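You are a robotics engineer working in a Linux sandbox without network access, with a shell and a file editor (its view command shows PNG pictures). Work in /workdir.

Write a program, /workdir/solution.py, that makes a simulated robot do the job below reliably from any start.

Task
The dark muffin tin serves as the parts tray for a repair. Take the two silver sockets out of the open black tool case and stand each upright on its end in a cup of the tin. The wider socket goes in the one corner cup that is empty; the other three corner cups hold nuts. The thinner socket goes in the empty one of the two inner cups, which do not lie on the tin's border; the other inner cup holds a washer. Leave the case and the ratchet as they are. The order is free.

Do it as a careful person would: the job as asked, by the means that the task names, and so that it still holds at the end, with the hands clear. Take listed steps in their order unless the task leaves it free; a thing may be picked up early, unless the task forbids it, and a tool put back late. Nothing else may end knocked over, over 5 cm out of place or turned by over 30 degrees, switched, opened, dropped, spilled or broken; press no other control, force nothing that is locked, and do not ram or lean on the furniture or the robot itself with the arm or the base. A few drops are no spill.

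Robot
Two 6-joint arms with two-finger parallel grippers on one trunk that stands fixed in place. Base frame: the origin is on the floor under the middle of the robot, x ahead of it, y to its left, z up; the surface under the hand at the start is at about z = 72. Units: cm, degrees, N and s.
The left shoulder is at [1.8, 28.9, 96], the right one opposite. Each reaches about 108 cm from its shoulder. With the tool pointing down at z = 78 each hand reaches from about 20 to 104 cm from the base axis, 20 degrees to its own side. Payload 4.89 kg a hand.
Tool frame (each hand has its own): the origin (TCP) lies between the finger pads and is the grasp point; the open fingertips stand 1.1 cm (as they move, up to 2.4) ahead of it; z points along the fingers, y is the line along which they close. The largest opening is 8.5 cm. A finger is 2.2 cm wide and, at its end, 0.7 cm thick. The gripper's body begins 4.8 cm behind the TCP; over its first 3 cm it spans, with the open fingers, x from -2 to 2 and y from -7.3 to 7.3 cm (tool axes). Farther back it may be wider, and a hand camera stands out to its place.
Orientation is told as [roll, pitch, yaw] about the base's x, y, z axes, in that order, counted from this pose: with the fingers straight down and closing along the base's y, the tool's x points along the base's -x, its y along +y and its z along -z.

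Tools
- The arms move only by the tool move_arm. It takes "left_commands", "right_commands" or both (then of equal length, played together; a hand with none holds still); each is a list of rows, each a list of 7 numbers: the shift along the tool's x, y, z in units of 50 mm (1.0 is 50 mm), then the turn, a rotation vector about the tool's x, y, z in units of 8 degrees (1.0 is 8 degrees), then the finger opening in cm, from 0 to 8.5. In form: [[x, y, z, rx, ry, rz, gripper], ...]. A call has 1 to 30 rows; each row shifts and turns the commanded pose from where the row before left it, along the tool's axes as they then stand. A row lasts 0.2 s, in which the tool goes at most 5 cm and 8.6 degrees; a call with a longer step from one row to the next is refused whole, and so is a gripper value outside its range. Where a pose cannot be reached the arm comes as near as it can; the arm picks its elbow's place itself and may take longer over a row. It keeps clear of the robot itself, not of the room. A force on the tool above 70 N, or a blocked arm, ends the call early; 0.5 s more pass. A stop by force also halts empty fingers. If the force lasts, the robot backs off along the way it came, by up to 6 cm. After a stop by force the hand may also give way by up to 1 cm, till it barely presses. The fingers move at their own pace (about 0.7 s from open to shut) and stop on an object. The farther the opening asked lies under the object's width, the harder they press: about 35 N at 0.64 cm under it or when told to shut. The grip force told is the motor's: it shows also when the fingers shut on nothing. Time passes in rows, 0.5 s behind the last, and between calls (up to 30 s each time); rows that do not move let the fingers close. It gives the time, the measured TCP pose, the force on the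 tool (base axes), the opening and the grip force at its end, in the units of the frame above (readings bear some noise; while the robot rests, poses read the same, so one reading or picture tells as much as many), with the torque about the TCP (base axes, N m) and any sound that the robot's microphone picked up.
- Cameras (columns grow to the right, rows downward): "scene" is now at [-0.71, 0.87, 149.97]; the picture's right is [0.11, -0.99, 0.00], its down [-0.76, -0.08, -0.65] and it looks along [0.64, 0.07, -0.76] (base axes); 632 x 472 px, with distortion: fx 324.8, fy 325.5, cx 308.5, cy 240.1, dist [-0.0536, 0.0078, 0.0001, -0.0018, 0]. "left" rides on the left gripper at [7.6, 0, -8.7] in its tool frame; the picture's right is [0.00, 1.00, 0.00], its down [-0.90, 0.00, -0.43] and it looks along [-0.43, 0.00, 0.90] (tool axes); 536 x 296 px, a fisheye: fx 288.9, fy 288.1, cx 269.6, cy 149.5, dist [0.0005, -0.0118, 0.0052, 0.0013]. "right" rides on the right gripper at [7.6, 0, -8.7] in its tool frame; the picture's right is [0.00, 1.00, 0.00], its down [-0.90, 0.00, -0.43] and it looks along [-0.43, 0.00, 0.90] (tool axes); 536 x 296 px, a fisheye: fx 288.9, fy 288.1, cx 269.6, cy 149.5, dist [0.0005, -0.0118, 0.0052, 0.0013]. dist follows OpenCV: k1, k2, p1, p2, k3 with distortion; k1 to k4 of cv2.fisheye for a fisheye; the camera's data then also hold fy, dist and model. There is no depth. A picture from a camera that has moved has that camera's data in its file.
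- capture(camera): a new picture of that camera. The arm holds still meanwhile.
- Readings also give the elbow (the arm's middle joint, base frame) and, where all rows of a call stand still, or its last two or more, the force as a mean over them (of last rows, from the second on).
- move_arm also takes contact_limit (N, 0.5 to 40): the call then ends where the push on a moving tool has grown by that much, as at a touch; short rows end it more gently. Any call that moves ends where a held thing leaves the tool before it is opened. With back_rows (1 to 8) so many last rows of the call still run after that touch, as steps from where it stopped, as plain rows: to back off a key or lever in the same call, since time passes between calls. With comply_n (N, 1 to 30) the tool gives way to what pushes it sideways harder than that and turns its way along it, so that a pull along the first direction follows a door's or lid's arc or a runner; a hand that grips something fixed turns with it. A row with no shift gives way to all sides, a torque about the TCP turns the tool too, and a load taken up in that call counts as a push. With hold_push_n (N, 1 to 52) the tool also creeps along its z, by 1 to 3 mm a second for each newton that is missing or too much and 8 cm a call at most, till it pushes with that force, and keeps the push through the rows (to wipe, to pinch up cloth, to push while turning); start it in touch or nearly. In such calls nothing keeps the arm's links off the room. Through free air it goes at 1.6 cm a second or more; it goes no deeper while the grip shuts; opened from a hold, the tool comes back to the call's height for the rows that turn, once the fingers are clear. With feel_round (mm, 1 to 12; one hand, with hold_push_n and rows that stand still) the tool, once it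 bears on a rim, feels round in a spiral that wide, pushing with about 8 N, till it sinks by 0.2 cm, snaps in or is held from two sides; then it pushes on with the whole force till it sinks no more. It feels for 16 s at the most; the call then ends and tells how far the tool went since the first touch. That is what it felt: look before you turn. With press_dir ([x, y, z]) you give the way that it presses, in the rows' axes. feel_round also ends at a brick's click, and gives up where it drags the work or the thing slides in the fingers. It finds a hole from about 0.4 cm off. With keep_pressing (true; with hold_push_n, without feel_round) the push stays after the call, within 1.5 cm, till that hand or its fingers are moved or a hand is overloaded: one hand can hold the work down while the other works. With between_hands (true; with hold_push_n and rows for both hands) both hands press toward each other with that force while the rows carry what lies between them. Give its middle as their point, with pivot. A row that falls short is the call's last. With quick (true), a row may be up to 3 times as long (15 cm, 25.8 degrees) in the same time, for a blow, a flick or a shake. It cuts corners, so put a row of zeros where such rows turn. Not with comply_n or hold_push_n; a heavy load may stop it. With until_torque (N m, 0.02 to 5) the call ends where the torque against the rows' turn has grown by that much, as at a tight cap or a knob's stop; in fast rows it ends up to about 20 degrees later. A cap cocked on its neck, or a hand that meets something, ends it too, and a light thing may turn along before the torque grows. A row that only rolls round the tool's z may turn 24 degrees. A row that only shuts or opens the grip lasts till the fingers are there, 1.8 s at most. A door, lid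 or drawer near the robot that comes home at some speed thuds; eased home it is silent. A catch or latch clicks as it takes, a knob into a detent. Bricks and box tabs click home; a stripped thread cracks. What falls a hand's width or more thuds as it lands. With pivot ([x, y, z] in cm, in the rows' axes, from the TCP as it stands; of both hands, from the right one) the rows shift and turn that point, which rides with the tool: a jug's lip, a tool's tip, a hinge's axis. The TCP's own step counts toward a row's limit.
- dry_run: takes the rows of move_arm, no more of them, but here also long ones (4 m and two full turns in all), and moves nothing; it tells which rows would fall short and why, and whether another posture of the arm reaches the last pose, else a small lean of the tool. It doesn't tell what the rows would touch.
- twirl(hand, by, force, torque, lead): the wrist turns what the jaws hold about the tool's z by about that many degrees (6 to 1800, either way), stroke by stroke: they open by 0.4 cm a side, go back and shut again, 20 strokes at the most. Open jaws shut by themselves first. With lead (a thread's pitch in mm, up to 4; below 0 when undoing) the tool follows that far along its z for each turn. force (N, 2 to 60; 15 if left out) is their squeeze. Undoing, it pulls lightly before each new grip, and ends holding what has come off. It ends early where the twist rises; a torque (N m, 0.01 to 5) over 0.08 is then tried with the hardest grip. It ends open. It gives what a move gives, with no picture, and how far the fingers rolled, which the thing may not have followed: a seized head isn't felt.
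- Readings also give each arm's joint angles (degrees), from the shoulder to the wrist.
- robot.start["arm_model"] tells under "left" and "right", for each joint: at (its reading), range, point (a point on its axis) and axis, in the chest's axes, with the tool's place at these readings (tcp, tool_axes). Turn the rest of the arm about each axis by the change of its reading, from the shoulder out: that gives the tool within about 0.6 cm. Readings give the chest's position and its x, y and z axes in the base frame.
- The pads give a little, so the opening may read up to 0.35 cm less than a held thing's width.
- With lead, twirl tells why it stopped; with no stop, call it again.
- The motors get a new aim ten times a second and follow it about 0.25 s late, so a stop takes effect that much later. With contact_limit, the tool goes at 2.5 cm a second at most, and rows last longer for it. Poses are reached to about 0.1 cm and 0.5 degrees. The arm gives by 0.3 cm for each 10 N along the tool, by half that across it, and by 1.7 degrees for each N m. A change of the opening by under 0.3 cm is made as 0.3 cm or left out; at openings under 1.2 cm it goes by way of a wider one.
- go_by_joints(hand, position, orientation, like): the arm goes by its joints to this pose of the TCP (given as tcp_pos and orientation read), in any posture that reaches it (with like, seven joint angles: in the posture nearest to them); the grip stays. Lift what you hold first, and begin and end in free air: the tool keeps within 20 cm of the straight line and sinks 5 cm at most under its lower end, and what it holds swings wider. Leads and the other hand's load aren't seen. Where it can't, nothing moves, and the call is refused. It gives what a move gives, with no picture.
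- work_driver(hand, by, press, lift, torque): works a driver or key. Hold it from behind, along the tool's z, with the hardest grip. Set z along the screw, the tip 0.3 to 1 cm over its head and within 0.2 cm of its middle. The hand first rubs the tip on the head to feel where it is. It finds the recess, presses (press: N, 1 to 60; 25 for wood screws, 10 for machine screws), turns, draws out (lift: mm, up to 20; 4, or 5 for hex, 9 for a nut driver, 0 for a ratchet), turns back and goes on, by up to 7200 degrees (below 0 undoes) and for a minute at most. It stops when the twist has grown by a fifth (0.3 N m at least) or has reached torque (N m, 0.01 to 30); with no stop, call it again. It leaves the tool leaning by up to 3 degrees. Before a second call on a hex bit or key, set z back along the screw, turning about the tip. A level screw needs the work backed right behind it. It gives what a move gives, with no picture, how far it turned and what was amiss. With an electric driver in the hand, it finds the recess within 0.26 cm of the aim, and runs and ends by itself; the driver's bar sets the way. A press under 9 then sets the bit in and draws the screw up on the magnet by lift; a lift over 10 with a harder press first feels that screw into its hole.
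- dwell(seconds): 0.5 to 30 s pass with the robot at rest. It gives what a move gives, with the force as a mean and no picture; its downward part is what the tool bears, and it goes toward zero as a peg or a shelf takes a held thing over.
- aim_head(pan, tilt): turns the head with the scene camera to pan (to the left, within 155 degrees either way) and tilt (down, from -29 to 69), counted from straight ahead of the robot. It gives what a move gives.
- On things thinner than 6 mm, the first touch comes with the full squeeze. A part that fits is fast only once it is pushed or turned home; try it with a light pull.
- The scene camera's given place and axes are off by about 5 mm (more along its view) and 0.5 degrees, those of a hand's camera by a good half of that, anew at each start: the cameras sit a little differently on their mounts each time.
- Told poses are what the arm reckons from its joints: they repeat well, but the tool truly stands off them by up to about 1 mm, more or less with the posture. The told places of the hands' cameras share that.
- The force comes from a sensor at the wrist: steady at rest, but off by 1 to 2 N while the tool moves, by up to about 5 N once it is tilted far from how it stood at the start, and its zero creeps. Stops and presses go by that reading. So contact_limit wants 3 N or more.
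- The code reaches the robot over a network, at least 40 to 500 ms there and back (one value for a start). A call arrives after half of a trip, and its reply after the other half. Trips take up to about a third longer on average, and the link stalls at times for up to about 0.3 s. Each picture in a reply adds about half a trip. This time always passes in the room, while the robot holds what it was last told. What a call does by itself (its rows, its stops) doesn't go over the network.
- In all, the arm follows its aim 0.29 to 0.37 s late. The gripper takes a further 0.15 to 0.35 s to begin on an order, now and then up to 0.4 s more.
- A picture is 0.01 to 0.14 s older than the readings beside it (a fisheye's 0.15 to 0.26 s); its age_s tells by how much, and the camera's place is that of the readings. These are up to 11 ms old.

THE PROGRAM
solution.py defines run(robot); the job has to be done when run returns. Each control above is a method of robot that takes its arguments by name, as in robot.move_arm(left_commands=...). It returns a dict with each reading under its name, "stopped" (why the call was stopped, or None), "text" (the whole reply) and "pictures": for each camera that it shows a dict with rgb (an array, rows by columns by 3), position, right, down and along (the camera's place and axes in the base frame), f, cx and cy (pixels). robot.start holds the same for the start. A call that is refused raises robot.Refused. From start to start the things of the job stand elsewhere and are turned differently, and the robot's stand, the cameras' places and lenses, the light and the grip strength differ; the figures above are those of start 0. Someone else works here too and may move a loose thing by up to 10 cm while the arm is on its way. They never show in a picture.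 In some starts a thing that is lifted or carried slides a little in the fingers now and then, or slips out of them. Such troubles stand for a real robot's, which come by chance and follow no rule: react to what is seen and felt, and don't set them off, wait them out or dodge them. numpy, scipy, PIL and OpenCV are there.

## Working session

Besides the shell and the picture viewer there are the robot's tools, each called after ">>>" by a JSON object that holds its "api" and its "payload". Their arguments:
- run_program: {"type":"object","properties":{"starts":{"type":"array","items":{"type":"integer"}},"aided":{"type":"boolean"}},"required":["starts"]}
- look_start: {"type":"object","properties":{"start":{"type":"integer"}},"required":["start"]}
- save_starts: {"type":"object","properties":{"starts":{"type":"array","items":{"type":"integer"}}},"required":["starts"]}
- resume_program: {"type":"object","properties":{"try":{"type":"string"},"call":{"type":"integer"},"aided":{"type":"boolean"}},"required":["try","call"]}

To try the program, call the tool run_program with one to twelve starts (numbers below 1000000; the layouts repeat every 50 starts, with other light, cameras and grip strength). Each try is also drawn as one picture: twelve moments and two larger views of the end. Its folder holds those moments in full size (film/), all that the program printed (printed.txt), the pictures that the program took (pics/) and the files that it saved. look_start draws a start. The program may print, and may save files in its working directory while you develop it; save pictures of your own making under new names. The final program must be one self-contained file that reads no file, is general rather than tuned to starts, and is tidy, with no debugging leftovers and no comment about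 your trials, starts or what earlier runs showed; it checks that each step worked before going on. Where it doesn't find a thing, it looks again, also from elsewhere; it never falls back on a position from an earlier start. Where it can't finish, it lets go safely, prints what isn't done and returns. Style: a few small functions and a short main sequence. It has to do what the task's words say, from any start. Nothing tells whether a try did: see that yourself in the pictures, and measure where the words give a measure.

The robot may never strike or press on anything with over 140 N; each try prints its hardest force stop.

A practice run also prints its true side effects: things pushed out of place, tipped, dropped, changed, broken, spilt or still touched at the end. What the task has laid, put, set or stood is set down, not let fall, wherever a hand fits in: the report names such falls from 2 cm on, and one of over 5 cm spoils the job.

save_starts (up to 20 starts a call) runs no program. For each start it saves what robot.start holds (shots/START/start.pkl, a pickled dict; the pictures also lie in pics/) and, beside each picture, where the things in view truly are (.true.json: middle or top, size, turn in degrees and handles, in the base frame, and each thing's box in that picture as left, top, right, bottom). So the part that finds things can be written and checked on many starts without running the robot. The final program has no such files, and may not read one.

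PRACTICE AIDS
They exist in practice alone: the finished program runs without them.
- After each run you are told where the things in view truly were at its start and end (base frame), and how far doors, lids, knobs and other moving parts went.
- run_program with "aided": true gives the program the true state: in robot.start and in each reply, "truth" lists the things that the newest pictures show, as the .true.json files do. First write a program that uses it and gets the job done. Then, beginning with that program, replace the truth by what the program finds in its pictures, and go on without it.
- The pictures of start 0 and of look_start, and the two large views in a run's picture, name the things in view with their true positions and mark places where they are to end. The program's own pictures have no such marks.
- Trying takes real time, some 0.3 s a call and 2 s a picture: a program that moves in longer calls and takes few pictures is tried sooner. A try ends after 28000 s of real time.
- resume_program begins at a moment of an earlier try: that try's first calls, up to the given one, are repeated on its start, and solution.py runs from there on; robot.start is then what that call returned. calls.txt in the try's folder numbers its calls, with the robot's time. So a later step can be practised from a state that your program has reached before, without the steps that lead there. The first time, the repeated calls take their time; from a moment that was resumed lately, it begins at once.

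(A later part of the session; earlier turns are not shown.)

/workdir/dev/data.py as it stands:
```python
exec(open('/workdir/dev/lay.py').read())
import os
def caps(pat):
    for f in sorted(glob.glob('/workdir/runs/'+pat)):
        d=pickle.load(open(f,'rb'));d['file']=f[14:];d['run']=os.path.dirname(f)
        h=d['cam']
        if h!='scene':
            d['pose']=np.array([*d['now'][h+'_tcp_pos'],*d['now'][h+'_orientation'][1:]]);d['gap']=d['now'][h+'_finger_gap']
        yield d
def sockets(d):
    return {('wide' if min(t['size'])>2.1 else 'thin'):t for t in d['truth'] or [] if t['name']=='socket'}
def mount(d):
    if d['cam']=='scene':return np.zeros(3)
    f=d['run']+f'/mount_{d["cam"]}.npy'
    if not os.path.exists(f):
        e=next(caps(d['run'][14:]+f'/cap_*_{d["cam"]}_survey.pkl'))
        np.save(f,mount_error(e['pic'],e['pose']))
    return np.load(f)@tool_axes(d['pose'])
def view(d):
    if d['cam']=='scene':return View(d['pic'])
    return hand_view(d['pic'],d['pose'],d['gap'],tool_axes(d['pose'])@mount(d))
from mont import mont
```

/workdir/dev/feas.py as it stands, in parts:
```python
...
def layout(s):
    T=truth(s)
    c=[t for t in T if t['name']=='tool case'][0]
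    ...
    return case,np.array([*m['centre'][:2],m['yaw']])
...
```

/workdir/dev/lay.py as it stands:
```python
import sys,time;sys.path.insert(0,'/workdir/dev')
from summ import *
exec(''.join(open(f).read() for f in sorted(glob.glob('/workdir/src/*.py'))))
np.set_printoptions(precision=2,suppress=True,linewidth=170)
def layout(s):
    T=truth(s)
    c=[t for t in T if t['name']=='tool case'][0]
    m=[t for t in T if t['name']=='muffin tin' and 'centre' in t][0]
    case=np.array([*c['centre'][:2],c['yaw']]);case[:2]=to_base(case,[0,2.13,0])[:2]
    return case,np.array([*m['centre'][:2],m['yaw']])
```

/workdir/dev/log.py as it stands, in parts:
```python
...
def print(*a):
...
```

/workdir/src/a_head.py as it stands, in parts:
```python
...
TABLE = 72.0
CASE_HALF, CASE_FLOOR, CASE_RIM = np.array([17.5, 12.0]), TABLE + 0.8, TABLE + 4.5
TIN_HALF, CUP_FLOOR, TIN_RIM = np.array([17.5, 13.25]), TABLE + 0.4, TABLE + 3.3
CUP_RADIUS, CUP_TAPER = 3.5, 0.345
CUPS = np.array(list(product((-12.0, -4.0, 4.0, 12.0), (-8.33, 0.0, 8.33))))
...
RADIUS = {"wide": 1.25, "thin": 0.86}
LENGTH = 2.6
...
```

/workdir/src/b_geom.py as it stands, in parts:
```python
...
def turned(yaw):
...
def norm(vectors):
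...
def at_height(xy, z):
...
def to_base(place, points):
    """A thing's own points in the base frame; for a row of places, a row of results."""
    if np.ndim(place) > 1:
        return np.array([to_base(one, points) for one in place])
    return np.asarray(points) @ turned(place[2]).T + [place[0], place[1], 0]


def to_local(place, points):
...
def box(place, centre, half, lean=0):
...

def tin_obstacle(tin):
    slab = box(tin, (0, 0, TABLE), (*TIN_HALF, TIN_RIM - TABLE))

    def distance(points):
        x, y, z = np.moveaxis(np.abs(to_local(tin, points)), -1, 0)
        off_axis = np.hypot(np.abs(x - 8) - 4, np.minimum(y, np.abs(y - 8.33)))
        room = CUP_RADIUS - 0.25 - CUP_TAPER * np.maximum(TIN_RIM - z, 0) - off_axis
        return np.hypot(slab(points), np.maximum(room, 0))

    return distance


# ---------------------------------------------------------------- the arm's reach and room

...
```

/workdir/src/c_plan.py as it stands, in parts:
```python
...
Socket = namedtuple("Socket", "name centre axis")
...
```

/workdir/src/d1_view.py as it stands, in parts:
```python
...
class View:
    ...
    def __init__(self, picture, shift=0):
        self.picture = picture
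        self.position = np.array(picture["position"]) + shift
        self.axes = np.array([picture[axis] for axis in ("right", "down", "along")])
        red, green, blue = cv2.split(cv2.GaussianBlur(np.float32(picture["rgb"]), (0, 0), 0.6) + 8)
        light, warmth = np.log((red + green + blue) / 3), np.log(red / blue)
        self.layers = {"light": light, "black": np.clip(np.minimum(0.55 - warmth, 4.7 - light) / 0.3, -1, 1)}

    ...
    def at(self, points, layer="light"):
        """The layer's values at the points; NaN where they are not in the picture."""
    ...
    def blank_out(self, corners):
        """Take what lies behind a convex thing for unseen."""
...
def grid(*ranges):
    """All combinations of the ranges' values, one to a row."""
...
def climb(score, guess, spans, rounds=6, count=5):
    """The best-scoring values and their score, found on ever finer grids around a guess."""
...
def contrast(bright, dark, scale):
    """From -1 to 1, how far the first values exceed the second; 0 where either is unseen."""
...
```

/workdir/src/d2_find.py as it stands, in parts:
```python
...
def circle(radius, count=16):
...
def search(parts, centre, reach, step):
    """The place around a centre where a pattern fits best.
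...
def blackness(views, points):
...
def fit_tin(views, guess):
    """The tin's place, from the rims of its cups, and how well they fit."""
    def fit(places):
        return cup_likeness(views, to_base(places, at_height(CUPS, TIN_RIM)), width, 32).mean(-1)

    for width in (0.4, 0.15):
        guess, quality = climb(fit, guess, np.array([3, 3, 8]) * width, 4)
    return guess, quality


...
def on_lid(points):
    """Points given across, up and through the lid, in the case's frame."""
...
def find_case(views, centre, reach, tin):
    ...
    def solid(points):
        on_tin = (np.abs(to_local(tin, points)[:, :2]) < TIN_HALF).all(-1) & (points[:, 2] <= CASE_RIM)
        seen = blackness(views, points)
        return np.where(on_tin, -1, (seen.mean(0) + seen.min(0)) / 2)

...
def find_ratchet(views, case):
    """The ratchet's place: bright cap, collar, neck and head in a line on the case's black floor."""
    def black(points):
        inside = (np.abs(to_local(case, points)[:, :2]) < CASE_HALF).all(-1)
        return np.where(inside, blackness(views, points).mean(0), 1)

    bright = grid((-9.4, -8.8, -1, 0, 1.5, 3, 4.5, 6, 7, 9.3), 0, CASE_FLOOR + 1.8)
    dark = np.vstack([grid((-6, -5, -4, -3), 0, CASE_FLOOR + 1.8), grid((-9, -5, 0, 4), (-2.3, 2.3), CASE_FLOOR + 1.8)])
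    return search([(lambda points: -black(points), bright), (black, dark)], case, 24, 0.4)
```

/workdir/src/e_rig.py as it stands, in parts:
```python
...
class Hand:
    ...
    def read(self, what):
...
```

View /workdir/dev/v.png

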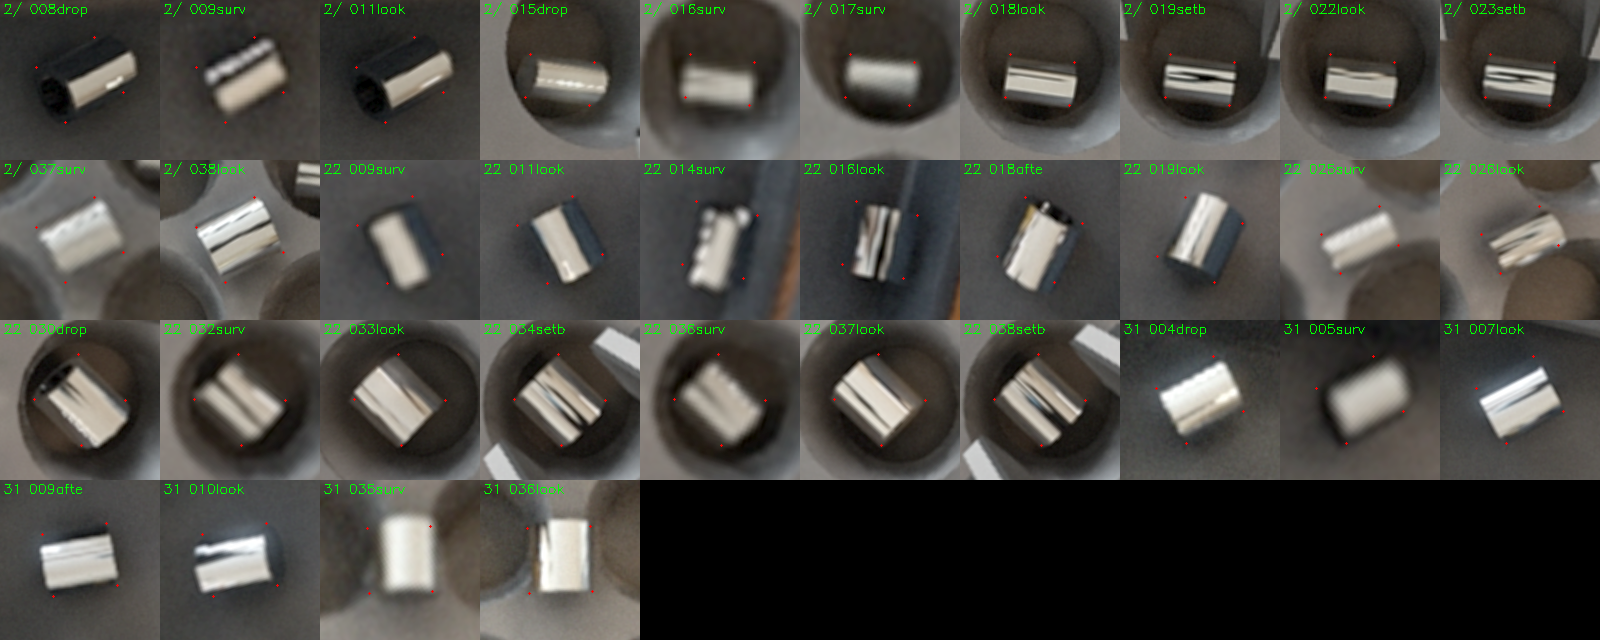

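```bash
cd /workdir && python3 - <<'E'
s=open('src/d1_view.py').read()
s=s.replace('''self.layers = {"light": light, "black"''','''self.layers = {"light": light, "white": np.log(blue),
                       "black"''')
open('src/d1_view.py','w').write(s)
s=open('src/b_geom.py').read()
a=s.index('def tin_obstacle');b=s.index("# ---------------------------------------------------------------- the arm's")
s=s[:a]+'''def off_cup(tin, points):
    """How far the points are from the axis of the nearest cup."""
    x, y, _ = np.moveaxis(np.abs(to_local(tin, points)), -1, 0)
    return np.hypot(np.abs(x - 8) - 4, np.minimum(y, np.abs(y - 8.33)))


def tin_obstacle(tin):
    slab = box(tin, (0, 0, TABLE), (*TIN_HALF, TIN_RIM - TABLE))

    def distance(points):
        room = CUP_RADIUS - 0.25 - CUP_TAPER * np.maximum(TIN_RIM - points[..., 2], 0) - off_cup(tin, points)
        return np.hypot(slab(points), np.maximum(room, 0))

    return distance


def ratchet_obstacle(ratchet):
    def distance(points):
        x, y, z = np.moveaxis(to_local(ratchet, points), -1, 0)
        half_width = np.interp(x, (0.5, 1.5, 5.5, 7), (1.4, 0.8, 0.8, 1.7))
        return norm(np.maximum(np.stack([np.abs(x) - 10, np.abs(y) - half_width, z - CASE_FLOOR - 3.2], -1), 0))

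    return distance


def within(place, half, points):
    return (np.abs(to_local(place, points)[..., :2]) < half).all(-1)


def ground(case, tin, points):
    """The height at which a socket comes to rest at the points."""
    return np.select([within(case, CASE_HALF, points), off_cup(tin, points) < 2.3, within(tin, TIN_HALF, points)],
                     [CASE_FLOOR, CUP_FLOOR, TIN_RIM], TABLE)


'''+s[b:]
s=s.replace('''    """A thing's own points in the base frame; for a row of places, a row of results."""
    if np.ndim(place) > 1:
        return np.array([to_base(one, points) for one in place])
    return np.asarray(points) @ turned(place[2]).T + [place[0], place[1], 0]
''','''    """A thing's own points in the base frame; for a row of places, a row of results."""
    x, y, yaw = place.T[..., None] if np.ndim(place) > 1 else place
    ahead, left, z = np.moveaxis(np.asarray(points, float), -1, 0)
    cos, sin = np.cos(np.radians(yaw)), np.sin(np.radians(yaw))
    return np.stack(np.broadcast_arrays(x + cos * ahead - sin * left, y + sin * ahead + cos * left, z), -1)
''')
open('src/b_geom.py','w').write(s)
s=open('src/d2_find.py').read()
s=s.replace("(np.abs(to_local(tin, points)[:, :2]) < TIN_HALF).all(-1)","within(tin, TIN_HALF, points)").replace('''        inside = (np.abs(to_local(case, points)[:, :2]) < CASE_HALF).all(-1)
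        return np.where(inside, blackness(views, points).mean(0), 1)''','''        return np.where(within(case, CASE_HALF, points), blackness(views, points).mean(0), 1)''')
a=s.index("    bright = grid((-9.4")
s=s[:a]+'''    def fit(places):
        return black(to_base(places, dark)).mean(-1) - black(to_base(places, bright)).mean(-1)

    bright = grid((-9.4, -8.6, -1, 0, 1.5, 3, 4.5, 6, 7, 9.3), (-0.4, 0.4), CASE_FLOOR + 2)
    dark = at_height(np.vstack([grid((-10.8, -6, -3, 10.8), 0), grid((-9, -5, 0, 3, 5), (-1.8, 1.8))]), CASE_FLOOR + 2)
    return climb(fit, search([(lambda points: -black(points), bright), (black, dark)], case, 24, 0.4), (0.5, 0.5, 4), 3)
'''
open('src/d2_find.py','w').write(s)
E
cat > src/d3_sock.py <<'E'


# ---------------------------------------------------------------- finding the sockets

def fit_standing(view, name, spot):
    """How well a standing socket fits near a spot on the ground, by the bright ring of its top."""
    def fit(centres):
        tops = at_height(centres, spot[2] + LENGTH)[:, None]
        bore, inner, outer, around = (view.at(tops + circle(share * RADIUS[name], 24), "white")
                                      for share in (0.47, 0.76, 0.88, 1.18))
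        inside, outside = contrast(inner, bore, 0.5).mean(-1), contrast(outer, around, 0.5).mean(-1)
        return (inside + outside + 2 * np.minimum(inside, outside)) / 4

    centre, quality = climb(fit, spot[:2], (1, 1), 3, 13)
    return quality, Socket(name, at_height(centre, spot[2] + LENGTH / 2), None)


def fit_lying(view, name, spot):
    """How well a lying socket fits near a spot on the ground, by the bright band along its back."""
    radius = RADIUS[name]

    def fit(places):
        def white(along, across):
            points = to_base(places, grid(along, np.multiply(across, radius), spot[2] + 1.7 * radius))
            return view.at(points, "white").reshape(len(places), len(along), -1)

        band = white(np.linspace(-1.05, 1.05, 5), (-0.45, -0.15, 0.15, 0.45))
        ends = contrast(band[:, ::4], white((-1.6, 1.6), (-0.45, -0.15, 0.15, 0.45)), 0.6).mean(2)
        sides = contrast(band.mean(2, keepdims=True), white(np.linspace(-1.05, 1.05, 5), (-1.1, 1.1)), 0.6).mean(1)
        uneven = np.nan_to_num(band.std(1)).mean(1)
        return (np.hstack([ends, sides]).mean(1) + np.hstack([ends, sides]).min(1)) / 2 - uneven

    places = grid(*spot[:2, None] + np.linspace(-0.8, 0.8, 7), range(0, 180, 12))
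    (*centre, axis), quality = climb(fit, places[fit(places).argmax()], (0.2, 0.2, 8), 3)
    return quality, Socket(name, at_height(centre, spot[2] + radius), axis)


def bright_spots(view, case, tin, centre, reach):
    """The spots on the ground around a centre over which something small shines, the brightest first."""
    side = np.arange(-reach, reach, 0.25)
    area = at_height(centre[:2] + grid(side, side), TABLE)
    area[:, 2] = ground(case, tin, area)
    white = np.nan_to_num(view.at(area + [0, 0, 2.2], "white"), nan=3).reshape(len(side), -1)
    filled = ndimage.grey_closing(white, 7)
    shine = ndimage.gaussian_filter(filled - ndimage.grey_opening(filled, 14), 2.5)
    peaks = np.flatnonzero((shine > 0.15) & (shine == ndimage.maximum_filter(shine, 9)))
    return area[peaks[np.argsort(-shine.flat[peaks])]]
E
cat > dev/t4.py <<'E'
exec(open('dev/data.py').read())
R=[]
for d in caps(sys.argv[1]):
    if d['cam']=='scene' or d['tag'][:4] not in('surv','look','afte'):continue
    case,tin=layout(int(d['run'].split('start')[1])%50);rat=ratchet_obstacle([*to_base(case,[0,-4,0])[:2],case[2]])
    v=view(d);v.blank_out(to_base(case,on_lid(grid((-17.5,17.5),(-12,12),(-1.25,1.25))))) if d['tag']=='survey' else 0
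    T=sockets(d);t0=time.time()
    surv=d['tag']=='survey'
    names=list(RADIUS) if surv else [d['tag'][-4:]]
    if not surv and names[0] not in T:continue
    spots=bright_spots(v,case,tin,(case+tin)/2 if surv else np.array(T[names[0]]['centre']),50 if surv else 12)
    spots=spots[(rat(spots)>.4)&(within(case,CASE_HALF+10,spots)|within(tin,TIN_HALF+10,spots))];ns=len(spots)
    for n in names:
        C=[f(v,n,s) for s in spots[:40] for f in (fit_standing,fit_lying)]
        full=to_base(tin,at_height(CUPS[[2,9,11,7]],0))
        C=[c for c in C if c[1].axis is not None or norm((full-c[1].centre)[:,:2]).min()>2.5]
        near=lambda c,t:norm((c[1].centre-t['centre'])[:2])<2
        fp=max([c for c in C if not any(near(c,t) for t in T.values())],key=lambda c:c[0],default=None)
        if fp and fp[0]>.38:print('   FP',d['file'],n,'%.2f'%fp[0],fp[1].centre,fp[1].axis,to_local(tin,fp[1].centre)[:2],to_local(case,fp[1].centre)[:2])
        if n not in T:continue
        t=T[n];c=np.array(t['centre']);sl=np.degrees(np.arctan2(norm((v.position-c)[:2]),(v.position-c)[2]))
        if np.isnan(v.at(c[None]+circle(1.5))).any() or sl>32:continue
        ly=60<t['tilt']<120
        good=max([x for x in C if near(x,t) and (x[1].axis is not None)==ly],key=lambda c:c[0],default=None)
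        bad=max([x[0] for x in C if near(x,t) and (x[1].axis is not None)!=ly],default=0)
        oth=max([x[0] for x in C if not near(x,t) and any(near(x,u) for u in T.values())],default=0)
        e=good[1].centre-c if good else np.zeros(3)
        R.append((surv,ly,good[0] if good else 0,norm(e)))
        if ly or not good or good[0]<.55 or bad>.35 or norm(e)>(.6 if surv else .25):
            print(d['file'],n,'LY' if ly else 'ST','sl%.0f'%sl,'q %.2f other-kind %.2f other-socket %.2f'%(good[0] if good else 0,bad,oth),e,'%.0f'%((good[1].axis-t['yaw'])%180-90) if ly and good else '',ns,'%.1fs'%(time.time()-t0))
R=np.array(R)
for a in (0,1):
  for b in (0,1):
    r=R[(R[:,0]==a)&(R[:,1]==b)]
    if len(r):print('survey',a,'lying',b,len(r),np.percentile(r[:,2],[0,10,50]),np.percentile(r[:,3],[50,90,100]))
E
python3 dev/t4.py '00[56]*/cap*' > /tmp/a.txt & python3 dev/t4.py '007*/cap_0[0-3]*'; wait; cat /tmp/a.txt
```

```text
   FP 007_start2/cap_001_left_survey.pkl wide 0.49 [63.89 -6.59 73.25] 81.0 [-22.41 -11.11] [-19.72 -15.2 ]
   FP 007_start2/cap_002_right_survey.pkl wide 0.43 [78.19 -3.96 73.25] 90.0 [-25.04   3.19] [ -5.31 -13.33]
   FP 007_start2/cap_002_right_survey.pkl thin 0.40 [78.56 -3.68 72.86] 92.0 [-25.32   3.56] [ -4.92 -13.07]
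   FP 007_start2/cap_005_left_survey.pkl wide 0.46 [95.35 -4.16 73.25] 13.0 [-24.84  20.35] [ 11.83 -14.43]
   FP 007_start2/cap_005_left_survey.pkl thin 0.46 [95.69 -4.48 72.86] 6.0 [-24.52  20.69] [ 12.15 -14.76]
   FP 007_start2/cap_006_right_survey.pkl wide 0.48 [ 74.64 -32.51  73.65] 88.0 [ 3.51 -0.36] [-10.34 -41.65]
   FP 007_start2/cap_006_right_survey.pkl thin 0.40 [78.39 -3.69 72.86] 95.0 [-25.31   3.39] [ -5.09 -13.06]
   FP 007_start2/cap_009_left_survey.pkl wide 0.44 [61.07 -5.59 73.25] 18.0 [-23.41 -13.93] [-22.49 -14.06]
007_start2/cap_009_left_survey.pkl wide LY sl1 q 0.92 other-kind 0.23 other-socket 0.17 [0.24 0.14 0.05] 3 19 0.5s
   FP 007_start2/cap_010_right_survey.pkl wide 0.46 [ 74.46 -32.99  73.65] 87.0 [ 3.99 -0.54] [-10.55 -42.12]
007_start2/cap_011_right_lookwide.pkl wide LY sl30 q 0.74 other-kind 0.28 other-socket 0.00 [ 0.06 -0.1   0.05] 1 5 0.1s
007_start2/cap_016_right_survey.pkl thin LY sl24 q 0.93 other-kind 0.05 other-socket 0.14 [-0.05  0.09  0.06] 0 44 1.6s
   FP 007_start2/cap_017_right_survey.pkl wide 0.49 [88.85 -4.19 73.25] 55.0 [-24.81  13.85] [  5.33 -14.11]
   FP 007_start2/cap_017_right_survey.pkl thin 0.44 [88.78 -3.81 72.86] 50.0 [-25.19  13.78] [  5.28 -13.73]
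007_start2/cap_017_right_survey.pkl thin LY sl21 q 0.95 other-kind 0.21 other-socket 0.00 [ 0.12 -0.01  0.06] 1 53 1.7s
007_start2/cap_018_right_lookthin.pkl thin LY sl8 q 0.97 other-kind 0.19 other-socket 0.00 [ 0.06 -0.15  0.06] -1 13 0.3s
   FP 007_start2/cap_021_right_survey.pkl wide 0.44 [ 74.64 -33.26  73.65] 66.0 [ 4.26 -0.36] [-10.38 -42.4 ]
007_start2/cap_021_right_survey.pkl thin LY sl21 q 0.95 other-kind 0.15 other-socket 0.00 [ 0.01 -0.25  0.06] -2 64 1.5s
007_start2/cap_022_right_lookthin.pkl thin LY sl8 q 0.95 other-kind 0.06 other-socket 0.00 [ 0.1  -0.12  0.06] -2 14 0.2s
   FP 007_start2/cap_025_right_survey.pkl wide 0.48 [ 74.57 -32.99  73.65] 83.0 [ 3.99 -0.43] [-10.44 -42.13]
007_start2/cap_025_right_survey.pkl thin LY sl20 q 0.92 other-kind 0.21 other-socket 0.00 [-0.04 -0.23  0.06] -1 55 1.6s
007_start2/cap_026_right_lookthin.pkl thin LY sl10 q 0.00 other-kind 0.00 other-socket 0.00 [0. 0. 0.]  14 0.3s
   FP 007_start2/cap_028_right_survey.pkl thin 0.50 [ 82.77 -13.81  76.6 ] None [-15.19   7.77] [ -1.25 -23.41]
   FP 007_start2/cap_029_right_survey.pkl wide 0.50 [ 74.59 -33.09  73.65] 101.0 [ 4.09 -0.41] [-10.42 -42.23]
   FP 007_start2/cap_029_right_survey.pkl thin 0.41 [88.68 -4.14 72.86] 41.0 [-24.86  13.68] [  5.16 -14.05]
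007_start2/cap_029_right_survey.pkl thin LY sl18 q 0.95 other-kind 0.17 other-socket 0.00 [-0.06 -0.23  0.06] -2 63 1.6s
007_start2/cap_030_right_lookthin.pkl thin LY sl8 q 0.95 other-kind 0.19 other-socket 0.00 [ 0.11 -0.18  0.06] -3 12 0.2s
   FP 007_start2/cap_032_left_survey.pkl wide 0.76 [ 74.84 -14.6   76.55] 173.0 [-14.4   -0.16] [ -9.21 -23.78]
   FP 007_start2/cap_032_left_survey.pkl thin 0.82 [ 74.69 -15.46  76.16] 164.0 [-13.54  -0.31] [ -9.4  -24.63]
   FP 007_start2/cap_033_right_survey.pkl wide 0.40 [ 74.59 -32.71  73.65] -10.0 [ 3.71 -0.41] [-10.41 -41.85]
007_start2/cap_033_right_survey.pkl thin LY sl17 q 0.00 other-kind 0.00 other-socket 0.00 [0. 0. 0.]  59 1.5s
   FP 007_start2/cap_037_right_survey.pkl wide 0.44 [ 74.69 -32.58  73.65] 62.0 [ 3.58 -0.31] [-10.29 -41.72]
007_start2/cap_037_right_survey.pkl wide LY sl4 q 0.83 other-kind 0.19 other-socket 0.90 [-0.06  0.14  0.15] -1 64 0.9s
   FP 007_start2/cap_037_right_survey.pkl thin 0.39 [78.68 -4.51 72.86] 136.0 [-24.49   3.68] [ -4.85 -13.9 ]
007_start2/cap_037_right_survey.pkl thin LY sl10 q 0.95 other-kind 0.16 other-socket 0.69 [ 0.09 -0.09  0.06] -2 64 1.7s
007_start2/cap_038_right_lookwide.pkl wide LY sl14 q 0.80 other-kind 0.16 other-socket 0.89 [-0.28  0.16  0.15] -1 17 0.5s
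   FP 007_start22/cap_002_right_survey.pkl wide 0.44 [ 69.5  -32.9   73.65] 143.0 [ 3.9 -0.5] [46.43  8.13]
   FP 007_start22/cap_005_left_survey.pkl thin 0.38 [63.29 23.92 72.86] 45.0 [-52.92  -6.71] [ -6.86 -12.57]
   FP 007_start22/cap_006_right_survey.pkl wide 0.51 [ 69.85 -32.95  73.65] 138.0 [ 3.95 -0.15] [46.38  8.49]
007_start22/cap_009_left_survey.pkl wide LY sl11 q 0.92 other-kind 0.25 other-socket 0.14 [-0.15 -0.31  0.05] -1 62 1.2s
   FP 007_start22/cap_010_right_survey.pkl wide 0.47 [ 69.83 -32.98  73.65] 94.0 [ 3.98 -0.17] [46.41  8.47]
007_start22/cap_011_left_lookwide.pkl wide LY sl9 q 0.85 other-kind 0.23 other-socket 0.30 [-0.07 -0.18  0.05] -1 13 0.2s
007_start22/cap_014_left_survey.pkl wide LY sl21 q 0.81 other-kind 0.22 other-socket 0.16 [-0.49 -0.05 -0.05] -1 25 0.6s
   FP 007_start22/cap_015_right_survey.pkl wide 0.45 [ 69.53 -32.75  73.65] -12.0 [ 3.75 -0.47] [46.27  8.12]
007_start22/cap_016_left_lookwide.pkl wide LY sl25 q 0.69 other-kind 0.22 other-socket 0.20 [-0.22 -0.08 -0.05] -1 7 0.1s
007_start22/cap_018_left_afterwide.pkl wide LY sl26 q 0.93 other-kind 0.18 other-socket 0.23 [-0.38  0.15  0.05] 0 7 0.2s
007_start22/cap_019_left_lookwide.pkl wide LY sl18 q 0.77 other-kind 0.23 other-socket 0.18 [-0.06  0.23  0.05] 1 5 0.1s
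   FP 007_start22/cap_021_left_afterwide.pkl wide 0.39 [63.17 -7.5  73.25] 51.0 [-21.5   -6.83] [23.53 -4.56]
007_start22/cap_021_left_afterwide.pkl wide ST sl10 q 0.26 other-kind 0.97 other-socket 0.00 [ 0.17 -0.    0.  ]  7 0.2s
007_start22/cap_024_left_survey.pkl wide ST sl16 q 0.22 other-kind 0.87 other-socket 0.31 [ 0.12 -0.19  0.  ]  51 1.1s
   FP 007_start22/cap_024_left_survey.pkl thin 0.39 [82.55 36.42 72.86] 12.0 [-65.42  12.55] [-23.91   2.79]
   FP 007_start22/cap_025_right_survey.pkl wide 0.45 [ 69.63 -32.58  73.65] 113.0 [ 3.58 -0.37] [46.08  8.18]
007_start22/cap_025_right_survey.pkl wide ST sl32 q 0.22 other-kind 0.78 other-socket 0.70 [-0.09  0.06  0.  ]  60 0.9s
007_start22/cap_025_right_survey.pkl thin LY sl6 q 0.80 other-kind 0.19 other-socket 0.47 [-0.08  0.03  0.16] -1 60 1.7s
007_start22/cap_026_left_lookthin.pkl thin LY sl21 q 0.74 other-kind 0.18 other-socket 0.00 [0.11 0.03 0.16] -2 15 0.3s
007_start22/cap_028_left_afterthin.pkl thin ST sl16 q 0.26 other-kind -0.14 other-socket 0.52 [0.08 0.   0.  ]  10 0.2s
007_start22/cap_029_right_lookwide.pkl wide ST sl12 q 0.26 other-kind 0.96 other-socket 0.10 [ 0.17 -0.21  0.  ]  15 0.3s
   FP 007_start22/cap_031_left_survey.pkl wide 0.44 [84.5  37.46 73.25] 17.0 [-66.46  14.5 ] [-25.42   4.42]
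007_start22/cap_031_left_survey.pkl thin ST sl4 q 0.13 other-kind -0.04 other-socket 0.00 [ 0.21 -0.09  0.  ]  24 1.1s
   FP 007_start22/cap_032_right_survey.pkl wide 0.48 [ 69.65 -32.65  73.65] 82.0 [ 3.65 -0.35] [46.14  8.22]
007_start22/cap_032_right_survey.pkl wide LY sl8 q 0.93 other-kind 0.23 other-socket 0.10 [-0.15 -0.11  0.05] -1 55 0.7s
007_start22/cap_033_right_lookwide.pkl wide LY sl15 q 0.94 other-kind 0.10 other-socket 0.00 [-0.12  0.17  0.05] -1 19 0.3s
007_start22/cap_035_left_survey.pkl thin ST sl14 q 0.12 other-kind -0.16 other-socket 0.72 [ 0.05 -0.13  0.  ]  60 1.8s
   FP 007_start22/cap_036_right_survey.pkl wide 0.48 [ 69.58 -32.94  73.65] 92.0 [ 3.94 -0.42] [46.45  8.22]
007_start22/cap_036_right_survey.pkl wide LY sl11 q 0.92 other-kind 0.09 other-socket 0.11 [-0.1  -0.13  0.05] -1 62 0.9s
   FP 007_start22/cap_037_right_lookwide.pkl wide 0.41 [ 81.53 -12.3   76.55] 69.0 [-16.7   11.53] [23.41 14.43]
007_start22/cap_037_right_lookwide.pkl wide LY sl10 q 0.97 other-kind 0.27 other-socket 0.00 [ 0.   -0.07  0.05] 1 19 0.4s
   FP 007_start22/cap_039_left_survey.pkl thin 0.44 [ 77.7  -14.18  76.6 ] None [-14.82   7.7 ] [26.22 11.22]
007_start22/cap_039_left_survey.pkl thin ST sl12 q 0.12 other-kind -0.07 other-socket 0.00 [ 0.21 -0.09  0.  ]  34 1.5s
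   FP 007_start31/cap_001_left_survey.pkl wide 0.43 [ 83.23 -15.99  73.65] -2.0 [-13.01   8.23] [-25.24 -11.72]
   FP 007_start31/cap_001_left_survey.pkl thin 0.41 [ 83.26 -16.48  73.26] 22.0 [-12.52   8.26] [-25.72 -11.85]
   FP 007_start31/cap_002_right_survey.pkl wide 0.54 [ 74.68 -32.88  73.65] 121.0 [ 3.88 -0.32] [-43.54  -6.87]
   FP 007_start31/cap_002_right_survey.pkl thin 0.40 [ 66.53 -40.82  73.26] 142.0 [11.82 -8.47] [-53.01  -0.55]
007_start31/cap_005_left_survey.pkl wide LY sl26 q 0.92 other-kind 0.23 other-socket 0.31 [ 0.17 -0.1   0.05] -1 38 0.9s
   FP 007_start31/cap_006_right_survey.pkl wide 0.51 [ 74.47 -32.93  73.65] 157.0 [ 3.93 -0.53] [-43.64  -6.68]
   FP 007_start31/cap_006_right_survey.pkl thin 0.40 [ 82.92 -40.95  73.26] 134.0 [11.95  7.92] [-49.72 -16.6 ]
007_start31/cap_007_left_lookwide.pkl wide LY sl7 q 0.95 other-kind 0.27 other-socket 0.00 [-0.03  0.13  0.05] 2 11 0.2s
007_start31/cap_009_left_afterwide.pkl wide LY sl8 q 0.94 other-kind 0.14 other-socket 0.20 [-0.03  0.03  0.05] 2 8 0.1s
007_start31/cap_010_left_lookwide.pkl wide LY sl21 q 0.83 other-kind 0.17 other-socket 0.00 [ 0.12 -0.03  0.05] 0 8 0.1s
007_start31/cap_012_left_afterwide.pkl wide ST sl9 q 0.26 other-kind 0.96 other-socket 0.00 [0.08 0.04 0.  ]  8 0.2s
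007_start31/cap_015_left_survey.pkl wide ST sl14 q 0.21 other-kind 0.88 other-socket 0.00 [-0.01  0.    0.  ]  21 0.7s
   FP 007_start31/cap_016_right_survey.pkl wide 0.56 [ 75.17 -32.6   73.65] 36.0 [3.6  0.17] [-43.18  -7.29]
   FP 007_start31/cap_016_right_survey.pkl thin 0.38 [ 83.35 -40.81  73.26] 140.0 [11.81  8.35] [-49.5 -17. ]
007_start31/cap_016_right_survey.pkl thin ST sl5 q 0.00 other-kind 0.00 other-socket 0.00 [0. 0. 0.]  42 1.5s
   FP 007_start31/cap_019_left_survey.pkl wide 0.39 [ 83.03 -15.84  73.65] 6.0 [-13.16   8.03] [-25.14 -11.49]
007_start31/cap_019_left_survey.pkl wide ST sl9 q 0.17 other-kind 0.86 other-socket 0.30 [0.12 0.21 0.  ]  30 0.9s
   FP 007_start31/cap_019_left_survey.pkl thin 0.43 [ 83.11 -16.38  73.26] 34.0 [-12.62   8.11] [-25.65 -11.68]
   FP 007_start31/cap_020_right_survey.pkl wide 0.53 [ 74.9  -33.08  73.65] 140.0 [ 4.08 -0.1 ] [-43.7   -7.12]
   FP 007_start31/cap_020_right_survey.pkl thin 0.44 [ 83.27 -41.05  73.26] 163.0 [12.05  8.27] [-49.75 -16.96]
   FP 007_start31/cap_021_right_lookthin.pkl thin 0.90 [ 74.17 -29.46  76.6 ] None [ 0.46 -0.83] [-40.3   -5.66]
007_start31/cap_026_left_survey.pkl wide ST sl7 q 0.00 other-kind 0.00 other-socket 0.00 [0. 0. 0.]  24 0.8s
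   FP 007_start31/cap_027_right_survey.pkl wide 0.56 [ 74.98 -32.93  73.65] 4.0 [ 3.93 -0.02] [-43.53  -7.17]
   FP 007_start31/cap_027_right_survey.pkl thin 0.42 [ 83.3  -41.    73.26] 129.0 [12.   8.3] [-49.69 -16.99]
007_start31/cap_030_left_survey.pkl wide ST sl10 q 0.11 other-kind 0.79 other-socket 0.00 [-1.47  0.75  0.  ]  18 0.6s
   FP 007_start31/cap_031_right_survey.pkl wide 0.47 [ 74.95 -32.9   73.65] 152.0 [ 3.9  -0.05] [-43.51  -7.14]
007_start31/cap_032_right_lookwide.pkl wide ST sl11 q 0.26 other-kind 0.95 other-socket 0.00 [ 0.   -0.08  0.  ]  4 0.1s
   FP 007_start31/cap_035_right_survey.pkl wide 0.49 [ 74.81 -33.2   73.65] 160.0 [ 4.2  -0.19] [-43.84  -7.06]
007_start31/cap_035_right_survey.pkl wide LY sl21 q 0.89 other-kind 0.19 other-socket 0.17 [ 0.13 -0.05  0.15] -1 60 1.1s
007_start31/cap_036_right_lookwide.pkl wide LY sl9 q 0.91 other-kind 0.08 other-socket 0.00 [0.37 0.   0.15] -3 16 0.3s
007_start31/cap_038_right_afterwide.pkl wide ST sl31 q 0.26 other-kind 0.95 other-socket 0.00 [-0.12 -0.    0.  ]  19 0.5s
survey 0 lying 0 22 [0.26 0.26 0.96] [0.08 0.17 0.27]
survey 0 lying 1 17 [0.   0.72 0.91] [0.2  0.37 0.41]
survey 1 lying 0 33 [0.   0.12 0.79] [0.2  0.3  1.65]
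survey 1 lying 1 16 [0.   0.81 0.92] [0.21 0.32 0.49]
005_start0/cap_001_left_survey.pkl thin ST sl27 q 0.00 other-kind 0.00 other-socket 0.35 [0. 0. 0.]  51 1.4s
   FP 005_start0/cap_002_right_survey.pkl wide 0.47 [ 79.21 -32.77  73.65] 154.0 [ 3.77 -0.79] [22.8  35.51]
   FP 005_start0/cap_003_left_lookwide.pkl wide 0.45 [63.45 -6.84 73.25] 37.0 [-22.16 -16.55] [24.01  5.19]
005_start0/cap_007_left_survey.pkl thin ST sl27 q 0.50 other-kind -0.05 other-socket 0.16 [0.09 0.   0.  ]  51 1.6s
   FP 005_start0/cap_008_right_survey.pkl wide 0.44 [ 79.09 -32.71  73.65] 130.0 [ 3.71 -0.91] [22.87 35.39]
005_start0/cap_013_left_survey.pkl wide LY sl18 q 0.86 other-kind 0.23 other-socket 0.17 [-0.02  0.11  0.05] 0 53 1.1s
005_start0/cap_013_left_survey.pkl thin ST sl27 q 0.52 other-kind 0.01 other-socket 0.91 [0.09 0.   0.  ]  53 1.8s
   FP 005_start0/cap_014_right_survey.pkl wide 0.49 [ 79.09 -32.71  73.65] 154.0 [ 3.71 -0.91] [22.87 35.39]
005_start0/cap_014_right_survey.pkl wide LY sl28 q 0.81 other-kind 0.18 other-socket 0.00 [-0.07  0.31  0.05] 1 62 0.9s
005_start0/cap_019_left_survey.pkl wide LY sl18 q 0.89 other-kind 0.25 other-socket 0.00 [-0.04  0.09  0.05] 1 51 1.1s
   FP 005_start0/cap_020_right_survey.pkl wide 0.50 [ 79.06 -32.75  73.65] 45.0 [ 3.75 -0.94] [22.92 35.41]
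005_start0/cap_020_right_survey.pkl wide LY sl28 q 0.79 other-kind 0.19 other-socket 0.15 [-0.12  0.19  0.05] -1 65 1.2s
   FP 005_start11/cap_002_right_survey.pkl wide 0.50 [ 79.46 -32.87  73.65] 146.0 [ 3.87 -0.54] [-18.09 -42.72]
   FP 005_start11/cap_002_right_survey.pkl thin 0.39 [ 88.04 -40.96  73.26] 136.0 [11.96  8.04] [-12.97 -53.35]
   FP 005_start11/cap_003_right_lookwide.pkl wide 0.39 [92.38 31.96 73.25] 26.0 [-60.96  12.38] [17.21 13.18]
005_start11/cap_008_right_afterwide.pkl wide ST sl6 q 0.93 other-kind 0.60 other-socket 0.00 [-0.17  0.    0.  ]  14 0.3s
   FP 005_start11/cap_014_right_survey.pkl wide 0.47 [ 79.54 -32.91  73.65] 146.0 [ 3.91 -0.46] [-18.02 -42.78]
   FP 005_start17/cap_001_left_survey.pkl wide 0.46 [ 58.78 -16.23  76.55] 43.0 [ 0.89 -1.97] [  5.13 -40.02]
   FP 005_start17/cap_001_left_survey.pkl thin 0.54 [ 58.94 -15.86  76.6 ] None [ 0.51 -2.12] [  4.94 -39.67]
   FP 005_start17/cap_002_right_survey.pkl wide 0.45 [ 59.01 -43.25  73.25] 86.0 [19.82 17.29] [ 26.27 -56.84]
   FP 005_start17/cap_002_right_survey.pkl thin 0.51 [ 87.25 -16.99  72.86] 17.0 [-18.71  18.7 ] [ 23.63 -18.37]
005_start17/cap_005_left_afterwide.pkl wide ST sl9 q 0.92 other-kind 0.51 other-socket 0.00 [-0.08 -0.08  0.  ]  15 0.3s
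   FP 005_start17/cap_008_left_afterthin.pkl thin 0.38 [61.77 -6.03 76.6 ] None [-8.44 -7.07] [ -0.92 -31.28]
   FP 005_start17/cap_010_left_survey.pkl wide 0.42 [ 58.83 -16.33  76.55] 171.0 [ 0.92 -1.87] [  5.23 -40.05]
005_start17/cap_010_left_survey.pkl wide ST sl21 q 0.00 other-kind 0.00 other-socket 0.20 [0. 0. 0.]  56 0.9s
   FP 005_start17/cap_010_left_survey.pkl thin 0.53 [ 58.94 -15.95  76.6 ] None [ 0.57 -2.06] [  5.   -39.72]
005_start17/cap_010_left_survey.pkl thin ST sl31 q 0.17 other-kind -0.19 other-socket 0.00 [-0.25  1.5   0.  ]  56 1.5s
   FP 005_start17/cap_011_right_survey.pkl wide 0.47 [ 58.18 -19.88  73.65] 29.0 [3.89 0.18] [  7.58 -42.79]
005_start17/cap_011_right_survey.pkl wide ST sl23 q 0.00 other-kind 0.00 other-socket 0.11 [0. 0. 0.]  59 1.0s
   FP 005_start17/cap_011_right_survey.pkl thin 0.50 [ 87.28 -17.01  72.86] 17.0 [-18.71  18.73] [ 23.67 -18.37]
   FP 005_start24/cap_002_right_survey.pkl wide 0.48 [103.09 -13.52  73.65] 170.0 [ 3.47 -1.65] [-20.81  36.46]
   FP 005_start24/cap_002_right_survey.pkl thin 0.39 [107.24 -40.92  72.86] 155.0 [ 25.78 -18.08] [-16.78  63.88]
   FP 005_start24/cap_007_right_survey.pkl wide 0.48 [103.1  -13.54  73.65] -4.0 [ 3.5  -1.65] [-20.82  36.49]
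   FP 005_start24/cap_007_right_survey.pkl thin 0.38 [107.07 -40.84  72.86] 153.0 [ 25.61 -18.15] [-16.63  63.76]
   FP 005_start24/cap_013_right_afterwide.pkl wide 0.45 [82.28 -8.7  76.55] 145.0 [-14.65 -12.95] [-2.33 25.77]
   FP 005_start24/cap_022_right_survey.pkl wide 0.49 [103.   -13.57  73.65] 165.0 [ 3.44 -1.74] [-20.72  36.48]
   FP 005_start24/cap_022_right_survey.pkl thin 0.57 [96.66 -8.44 76.6 ] None [-4.66 -2.6 ] [-16.15  29.73]
   FP 005_start28/cap_001_left_survey.pkl wide 0.47 [88.98 -8.37 73.25] 54.0 [-25.63   8.98] [  3.96 -13.63]
005_start28/cap_001_left_survey.pkl thin ST sl20 q 0.48 other-kind 0.24 other-socket 0.32 [-0.01 -0.42  0.  ]  58 1.7s
   FP 005_start28/cap_002_right_survey.pkl wide 0.46 [ 79.11 -37.47  73.65] 119.0 [ 3.47 -0.89] [  0.36 -44.15]
   FP 005_start28/cap_005_left_afterwide.pkl wide 0.44 [89.83 19.93 73.25] 167.0 [-53.93   9.83] [-1.1  14.22]
   FP 005_start28/cap_010_left_survey.pkl wide 0.44 [88.92 -8.1  73.25] 57.0 [-25.9    8.92] [  3.84 -13.38]
005_start28/cap_010_left_survey.pkl thin ST sl20 q 0.19 other-kind 0.00 other-socket 0.21 [-0.39 -1.56  0.  ]  58 1.4s
   FP 005_start28/cap_011_right_survey.pkl wide 0.47 [ 79.04 -37.47  73.65] 152.0 [ 3.47 -0.96] [  0.28 -44.16]
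   FP 005_start28/cap_011_right_survey.pkl thin 0.42 [79.55 -5.18 72.86] 79.0 [-28.82  -0.45] [ -5.93 -12.47]
005_start28/cap_014_right_afterwide.pkl wide ST sl7 q 0.93 other-kind 0.59 other-socket 0.00 [0.   0.04 0.  ]  17 0.3s
   FP 005_start28/cap_019_left_survey.pkl wide 0.42 [88.73 -7.97 73.25] 101.0 [-26.03   8.73] [  3.63 -13.29]
   FP 005_start28/cap_020_right_survey.pkl wide 0.49 [ 79.11 -37.5   73.65] 154.0 [ 3.5  -0.89] [  0.36 -44.17]
   FP 005_start28/cap_020_right_survey.pkl thin 0.38 [79.57 -5.22 72.86] 78.0 [-28.78  -0.43] [ -5.9  -12.51]
005_start28/cap_020_right_survey.pkl thin ST sl20 q 0.00 other-kind 0.00 other-socket 0.23 [0. 0. 0.]  56 1.8s
   FP 005_start4/cap_001_left_survey.pkl thin 0.39 [ 81.73 -13.77  76.6 ] None [-15.23   6.73] [-31.82  -6.15]
   FP 005_start4/cap_002_right_survey.pkl wide 0.42 [ 74.04 -32.8   73.65] 82.0 [ 3.8  -0.96] [-50.27   2.85]
   FP 005_start4/cap_008_right_afterwide.pkl wide 0.40 [ 63.1  -14.38  76.55] 99.0 [-14.62 -11.9 ] [-31.14  12.48]
   FP 005_start4/cap_013_left_survey.pkl wide 0.38 [ 63.16 -12.33  76.55] 97.0 [-16.67 -11.84] [-29.1   12.27]
   FP 005_start4/cap_013_left_survey.pkl thin 0.84 [ 74.44 -22.39  76.6 ] None [-6.61 -0.56] [-39.92   1.73]
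   FP 005_start4/cap_014_right_survey.pkl wide 0.41 [ 74.13 -32.75  73.65] 26.0 [ 3.75 -0.87] [-50.23   2.76]
005_start4/cap_014_right_survey.pkl wide ST sl10 q 0.93 other-kind 0.40 other-socket 0.10 [-0.45  0.    0.  ]  56 1.1s
006_start0/cap_001_left_survey.pkl thin ST sl27 q 0.47 other-kind 0.01 other-socket 0.29 [ 0.09 -0.04  0.  ]  48 1.8s
   FP 006_start0/cap_002_right_survey.pkl wide 0.44 [ 79.08 -32.78  73.65] 121.0 [ 3.78 -0.92] [22.91 35.46]
   FP 006_start0/cap_003_left_lookwide.pkl wide 0.50 [63.68 -6.67 73.25] 24.0 [-22.33 -16.32] [23.73  5.15]
006_start0/cap_005_left_afterwide.pkl wide ST sl30 q 0.98 other-kind 0.36 other-socket 0.00 [0.04 0.04 0.  ]  13 0.4s
006_start0/cap_009_left_survey.pkl thin ST sl30 q 0.49 other-kind 0.22 other-socket 0.23 [ 0.12 -0.05  0.  ]  52 1.4s
   FP 006_start0/cap_010_right_survey.pkl wide 0.47 [ 79.13 -32.75  73.65] 146.0 [ 3.75 -0.87] [22.85 35.45]
006_start0/cap_010_right_survey.pkl wide ST sl14 q 0.67 other-kind 0.57 other-socket 0.48 [-0.28 -0.06  0.  ]  62 0.8s
   FP 006_start0/cap_016_right_survey.pkl wide 0.45 [ 79.12 -32.77  73.65] 161.0 [ 3.77 -0.88] [22.87 35.47]
006_start0/cap_016_right_survey.pkl wide ST sl14 q 0.56 other-kind 0.53 other-socket 0.15 [-0.36 -0.06  0.  ]  61 0.9s
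   FP 006_start14/cap_001_left_survey.pkl wide 0.53 [ 58.17 -18.56  73.65] 47.0 [ 2.96 -0.75] [34.81 26.34]
006_start14/cap_001_left_survey.pkl thin ST sl31 q 0.00 other-kind 0.00 other-socket 0.13 [0. 0. 0.]  53 1.7s
   FP 006_start14/cap_002_right_survey.pkl wide 0.54 [ 57.99 -20.18  73.65] 119.0 [4.23 0.26] [35.24 27.9 ]
   FP 006_start14/cap_002_right_survey.pkl thin 0.46 [ 87.04 -17.06  72.86] 18.0 [-18.51  18.6 ] [ 6.06 29.37]
006_start14/cap_005_left_afterwide.pkl wide ST sl8 q 0.93 other-kind 0.52 other-socket 0.00 [-0.08  0.    0.  ]  17 0.5s
   FP 006_start14/cap_010_left_survey.pkl wide 0.54 [ 58.2  -18.45  73.65] 39.0 [ 2.87 -0.81] [34.76 26.23]
006_start14/cap_010_left_survey.pkl wide ST sl21 q 0.00 other-kind 0.00 other-socket 0.15 [0. 0. 0.]  54 1.0s
   FP 006_start14/cap_010_left_survey.pkl thin 0.44 [ 74.98 -14.08  73.26] 88.0 [-12.1    7.96] [17.5  24.54]
006_start14/cap_010_left_survey.pkl thin ST sl31 q 0.14 other-kind -0.25 other-socket 0.00 [0.47 1.01 0.  ]  54 1.6s
   FP 006_start14/cap_011_right_survey.pkl wide 0.53 [ 57.92 -20.1   73.65] 123.0 [4.23 0.15] [35.3  27.82]
006_start14/cap_011_right_survey.pkl wide ST sl23 q 0.00 other-kind 0.00 other-socket 0.35 [0. 0. 0.]  54 1.0s
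   FP 006_start14/cap_011_right_survey.pkl thin 0.48 [ 87.02 -17.09  72.86] 18.0 [-18.48  18.6 ] [ 6.09 29.39]
   FP 006_start23/cap_001_left_survey.pkl thin 0.38 [ 78.79 -28.57  76.6 ] None [-0.43 -1.21] [-34.55 -24.52]
   FP 006_start23/cap_002_right_survey.pkl wide 0.43 [ 79.31 -32.88  73.65] 156.0 [ 3.88 -0.69] [-37.68 -27.53]
   FP 006_start23/cap_002_right_survey.pkl thin 0.41 [ 87.78 -40.9   73.26] 140.0 [11.9   7.78] [-38.99 -39.13]
006_start23/cap_005_left_afterwide.pkl wide ST sl9 q 0.95 other-kind 0.59 other-socket 0.00 [-0.13 -0.17  0.  ]  11 0.2s
   FP 006_start23/cap_011_right_survey.pkl wide 0.52 [ 79.19 -32.88  73.65] 144.0 [ 3.88 -0.81] [-37.75 -27.43]
   FP 006_start27/cap_001_left_survey.pkl thin 0.39 [ 74.56 -23.82  76.6 ] None [-0.18 -0.44] [11.22 42.96]
   FP 006_start27/cap_002_right_survey.pkl wide 0.45 [ 74.58 -27.83  73.65] 30.0 [ 3.83 -0.42] [11.69 46.94]
006_start27/cap_005_left_afterwide.pkl wide ST sl9 q 0.94 other-kind 0.59 other-socket 0.00 [-0.25  0.08  0.  ]  17 0.3s
   FP 006_start27/cap_010_left_survey.pkl wide 0.44 [ 78.9  -16.76  76.55] 116.0 [-7.24  3.9 ] [ 6.05 36.48]
   FP 006_start27/cap_011_right_survey.pkl wide 0.44 [ 74.6  -27.88  73.65] 166.0 [ 3.88 -0.4 ] [11.67 47.  ]
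   FP 006_start28/cap_001_left_survey.pkl wide 0.45 [88.98 -8.28 73.25] 101.0 [-25.72   8.98] [  3.94 -13.54]
006_start28/cap_001_left_survey.pkl thin ST sl20 q 0.49 other-kind 0.21 other-socket 0.32 [-0.01 -0.38  0.  ]  60 1.6s
   FP 006_start28/cap_002_right_survey.pkl wide 0.48 [ 79.16 -37.57  73.65] 162.0 [ 3.57 -0.84] [  0.43 -44.24]
   FP 006_start28/cap_002_right_survey.pkl thin 0.38 [79.75 -5.72 72.86] 84.0 [-28.28  -0.25] [ -5.62 -12.96]
   FP 006_start28/cap_006_left_survey.pkl wide 0.41 [ 87.87 -21.52  73.65] 62.0 [-12.48   7.87] [  5.61 -26.72]
006_start28/cap_006_left_survey.pkl thin ST sl19 q 0.49 other-kind 0.23 other-socket 0.29 [-0.01 -0.38  0.  ]  61 1.6s
   FP 006_start28/cap_007_right_survey.pkl wide 0.47 [ 79.14 -37.55  73.65] 152.0 [ 3.55 -0.86] [  0.4  -44.22]
   FP 006_start28/cap_007_right_survey.pkl thin 0.38 [ 87.7  -22.07  73.26] 146.0 [-11.93   7.7 ] [  5.55 -27.29]
   FP 006_start28/cap_018_left_survey.pkl wide 0.42 [88.98 -8.22 73.25] 101.0 [-25.78   8.98] [  3.93 -13.49]
   FP 006_start28/cap_019_right_survey.pkl wide 0.49 [ 79.11 -37.55  73.65] 160.0 [ 3.55 -0.89] [  0.37 -44.22]
006_start28/cap_019_right_survey.pkl thin ST sl20 q 0.00 other-kind 0.00 other-socket 0.22 [0. 0. 0.]  55 1.7s
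   FP 006_start9/cap_001_left_survey.pkl thin 0.43 [ 88.36 -16.91  73.26] 136.0 [-12.09   8.36] [-32.97 -16.71]
   FP 006_start9/cap_002_right_survey.pkl wide 0.43 [ 79.11 -32.69  73.65] 159.0 [ 3.69 -0.89] [-49.63  -9.16]
   FP 006_start9/cap_002_right_survey.pkl thin 0.48 [88.31 13.46 72.86] 71.0 [-42.46   8.31] [ -2.77 -13.49]
   FP 006_start9/cap_003_left_lookwide.pkl wide 0.39 [62.18 23.62 73.25] 85.0 [-52.62 -17.82] [ 4.6  13.55]
006_start9/cap_008_right_afterwide.pkl wide ST sl8 q 0.92 other-kind 0.51 other-socket 0.00 [-0.17 -0.04  0.  ]  9 0.2s
   FP 006_start9/cap_014_right_survey.pkl wide 0.42 [87.99 13.2  73.25] 69.0 [-42.2    7.99] [ -3.06 -13.2 ]
   FP 006_start9/cap_014_right_survey.pkl thin 0.46 [88.43 13.59 72.86] 71.0 [-42.59   8.43] [ -2.63 -13.6 ]
survey 0 lying 0 66 [0.91 0.93 1.  ] [0.09 0.17 0.26]
survey 1 lying 0 60 [0.   0.   0.78] [0.19 0.41 1.61]
survey 1 lying 1 4 [0.79 0.8  0.83] [0.18 0.29 0.32]
```

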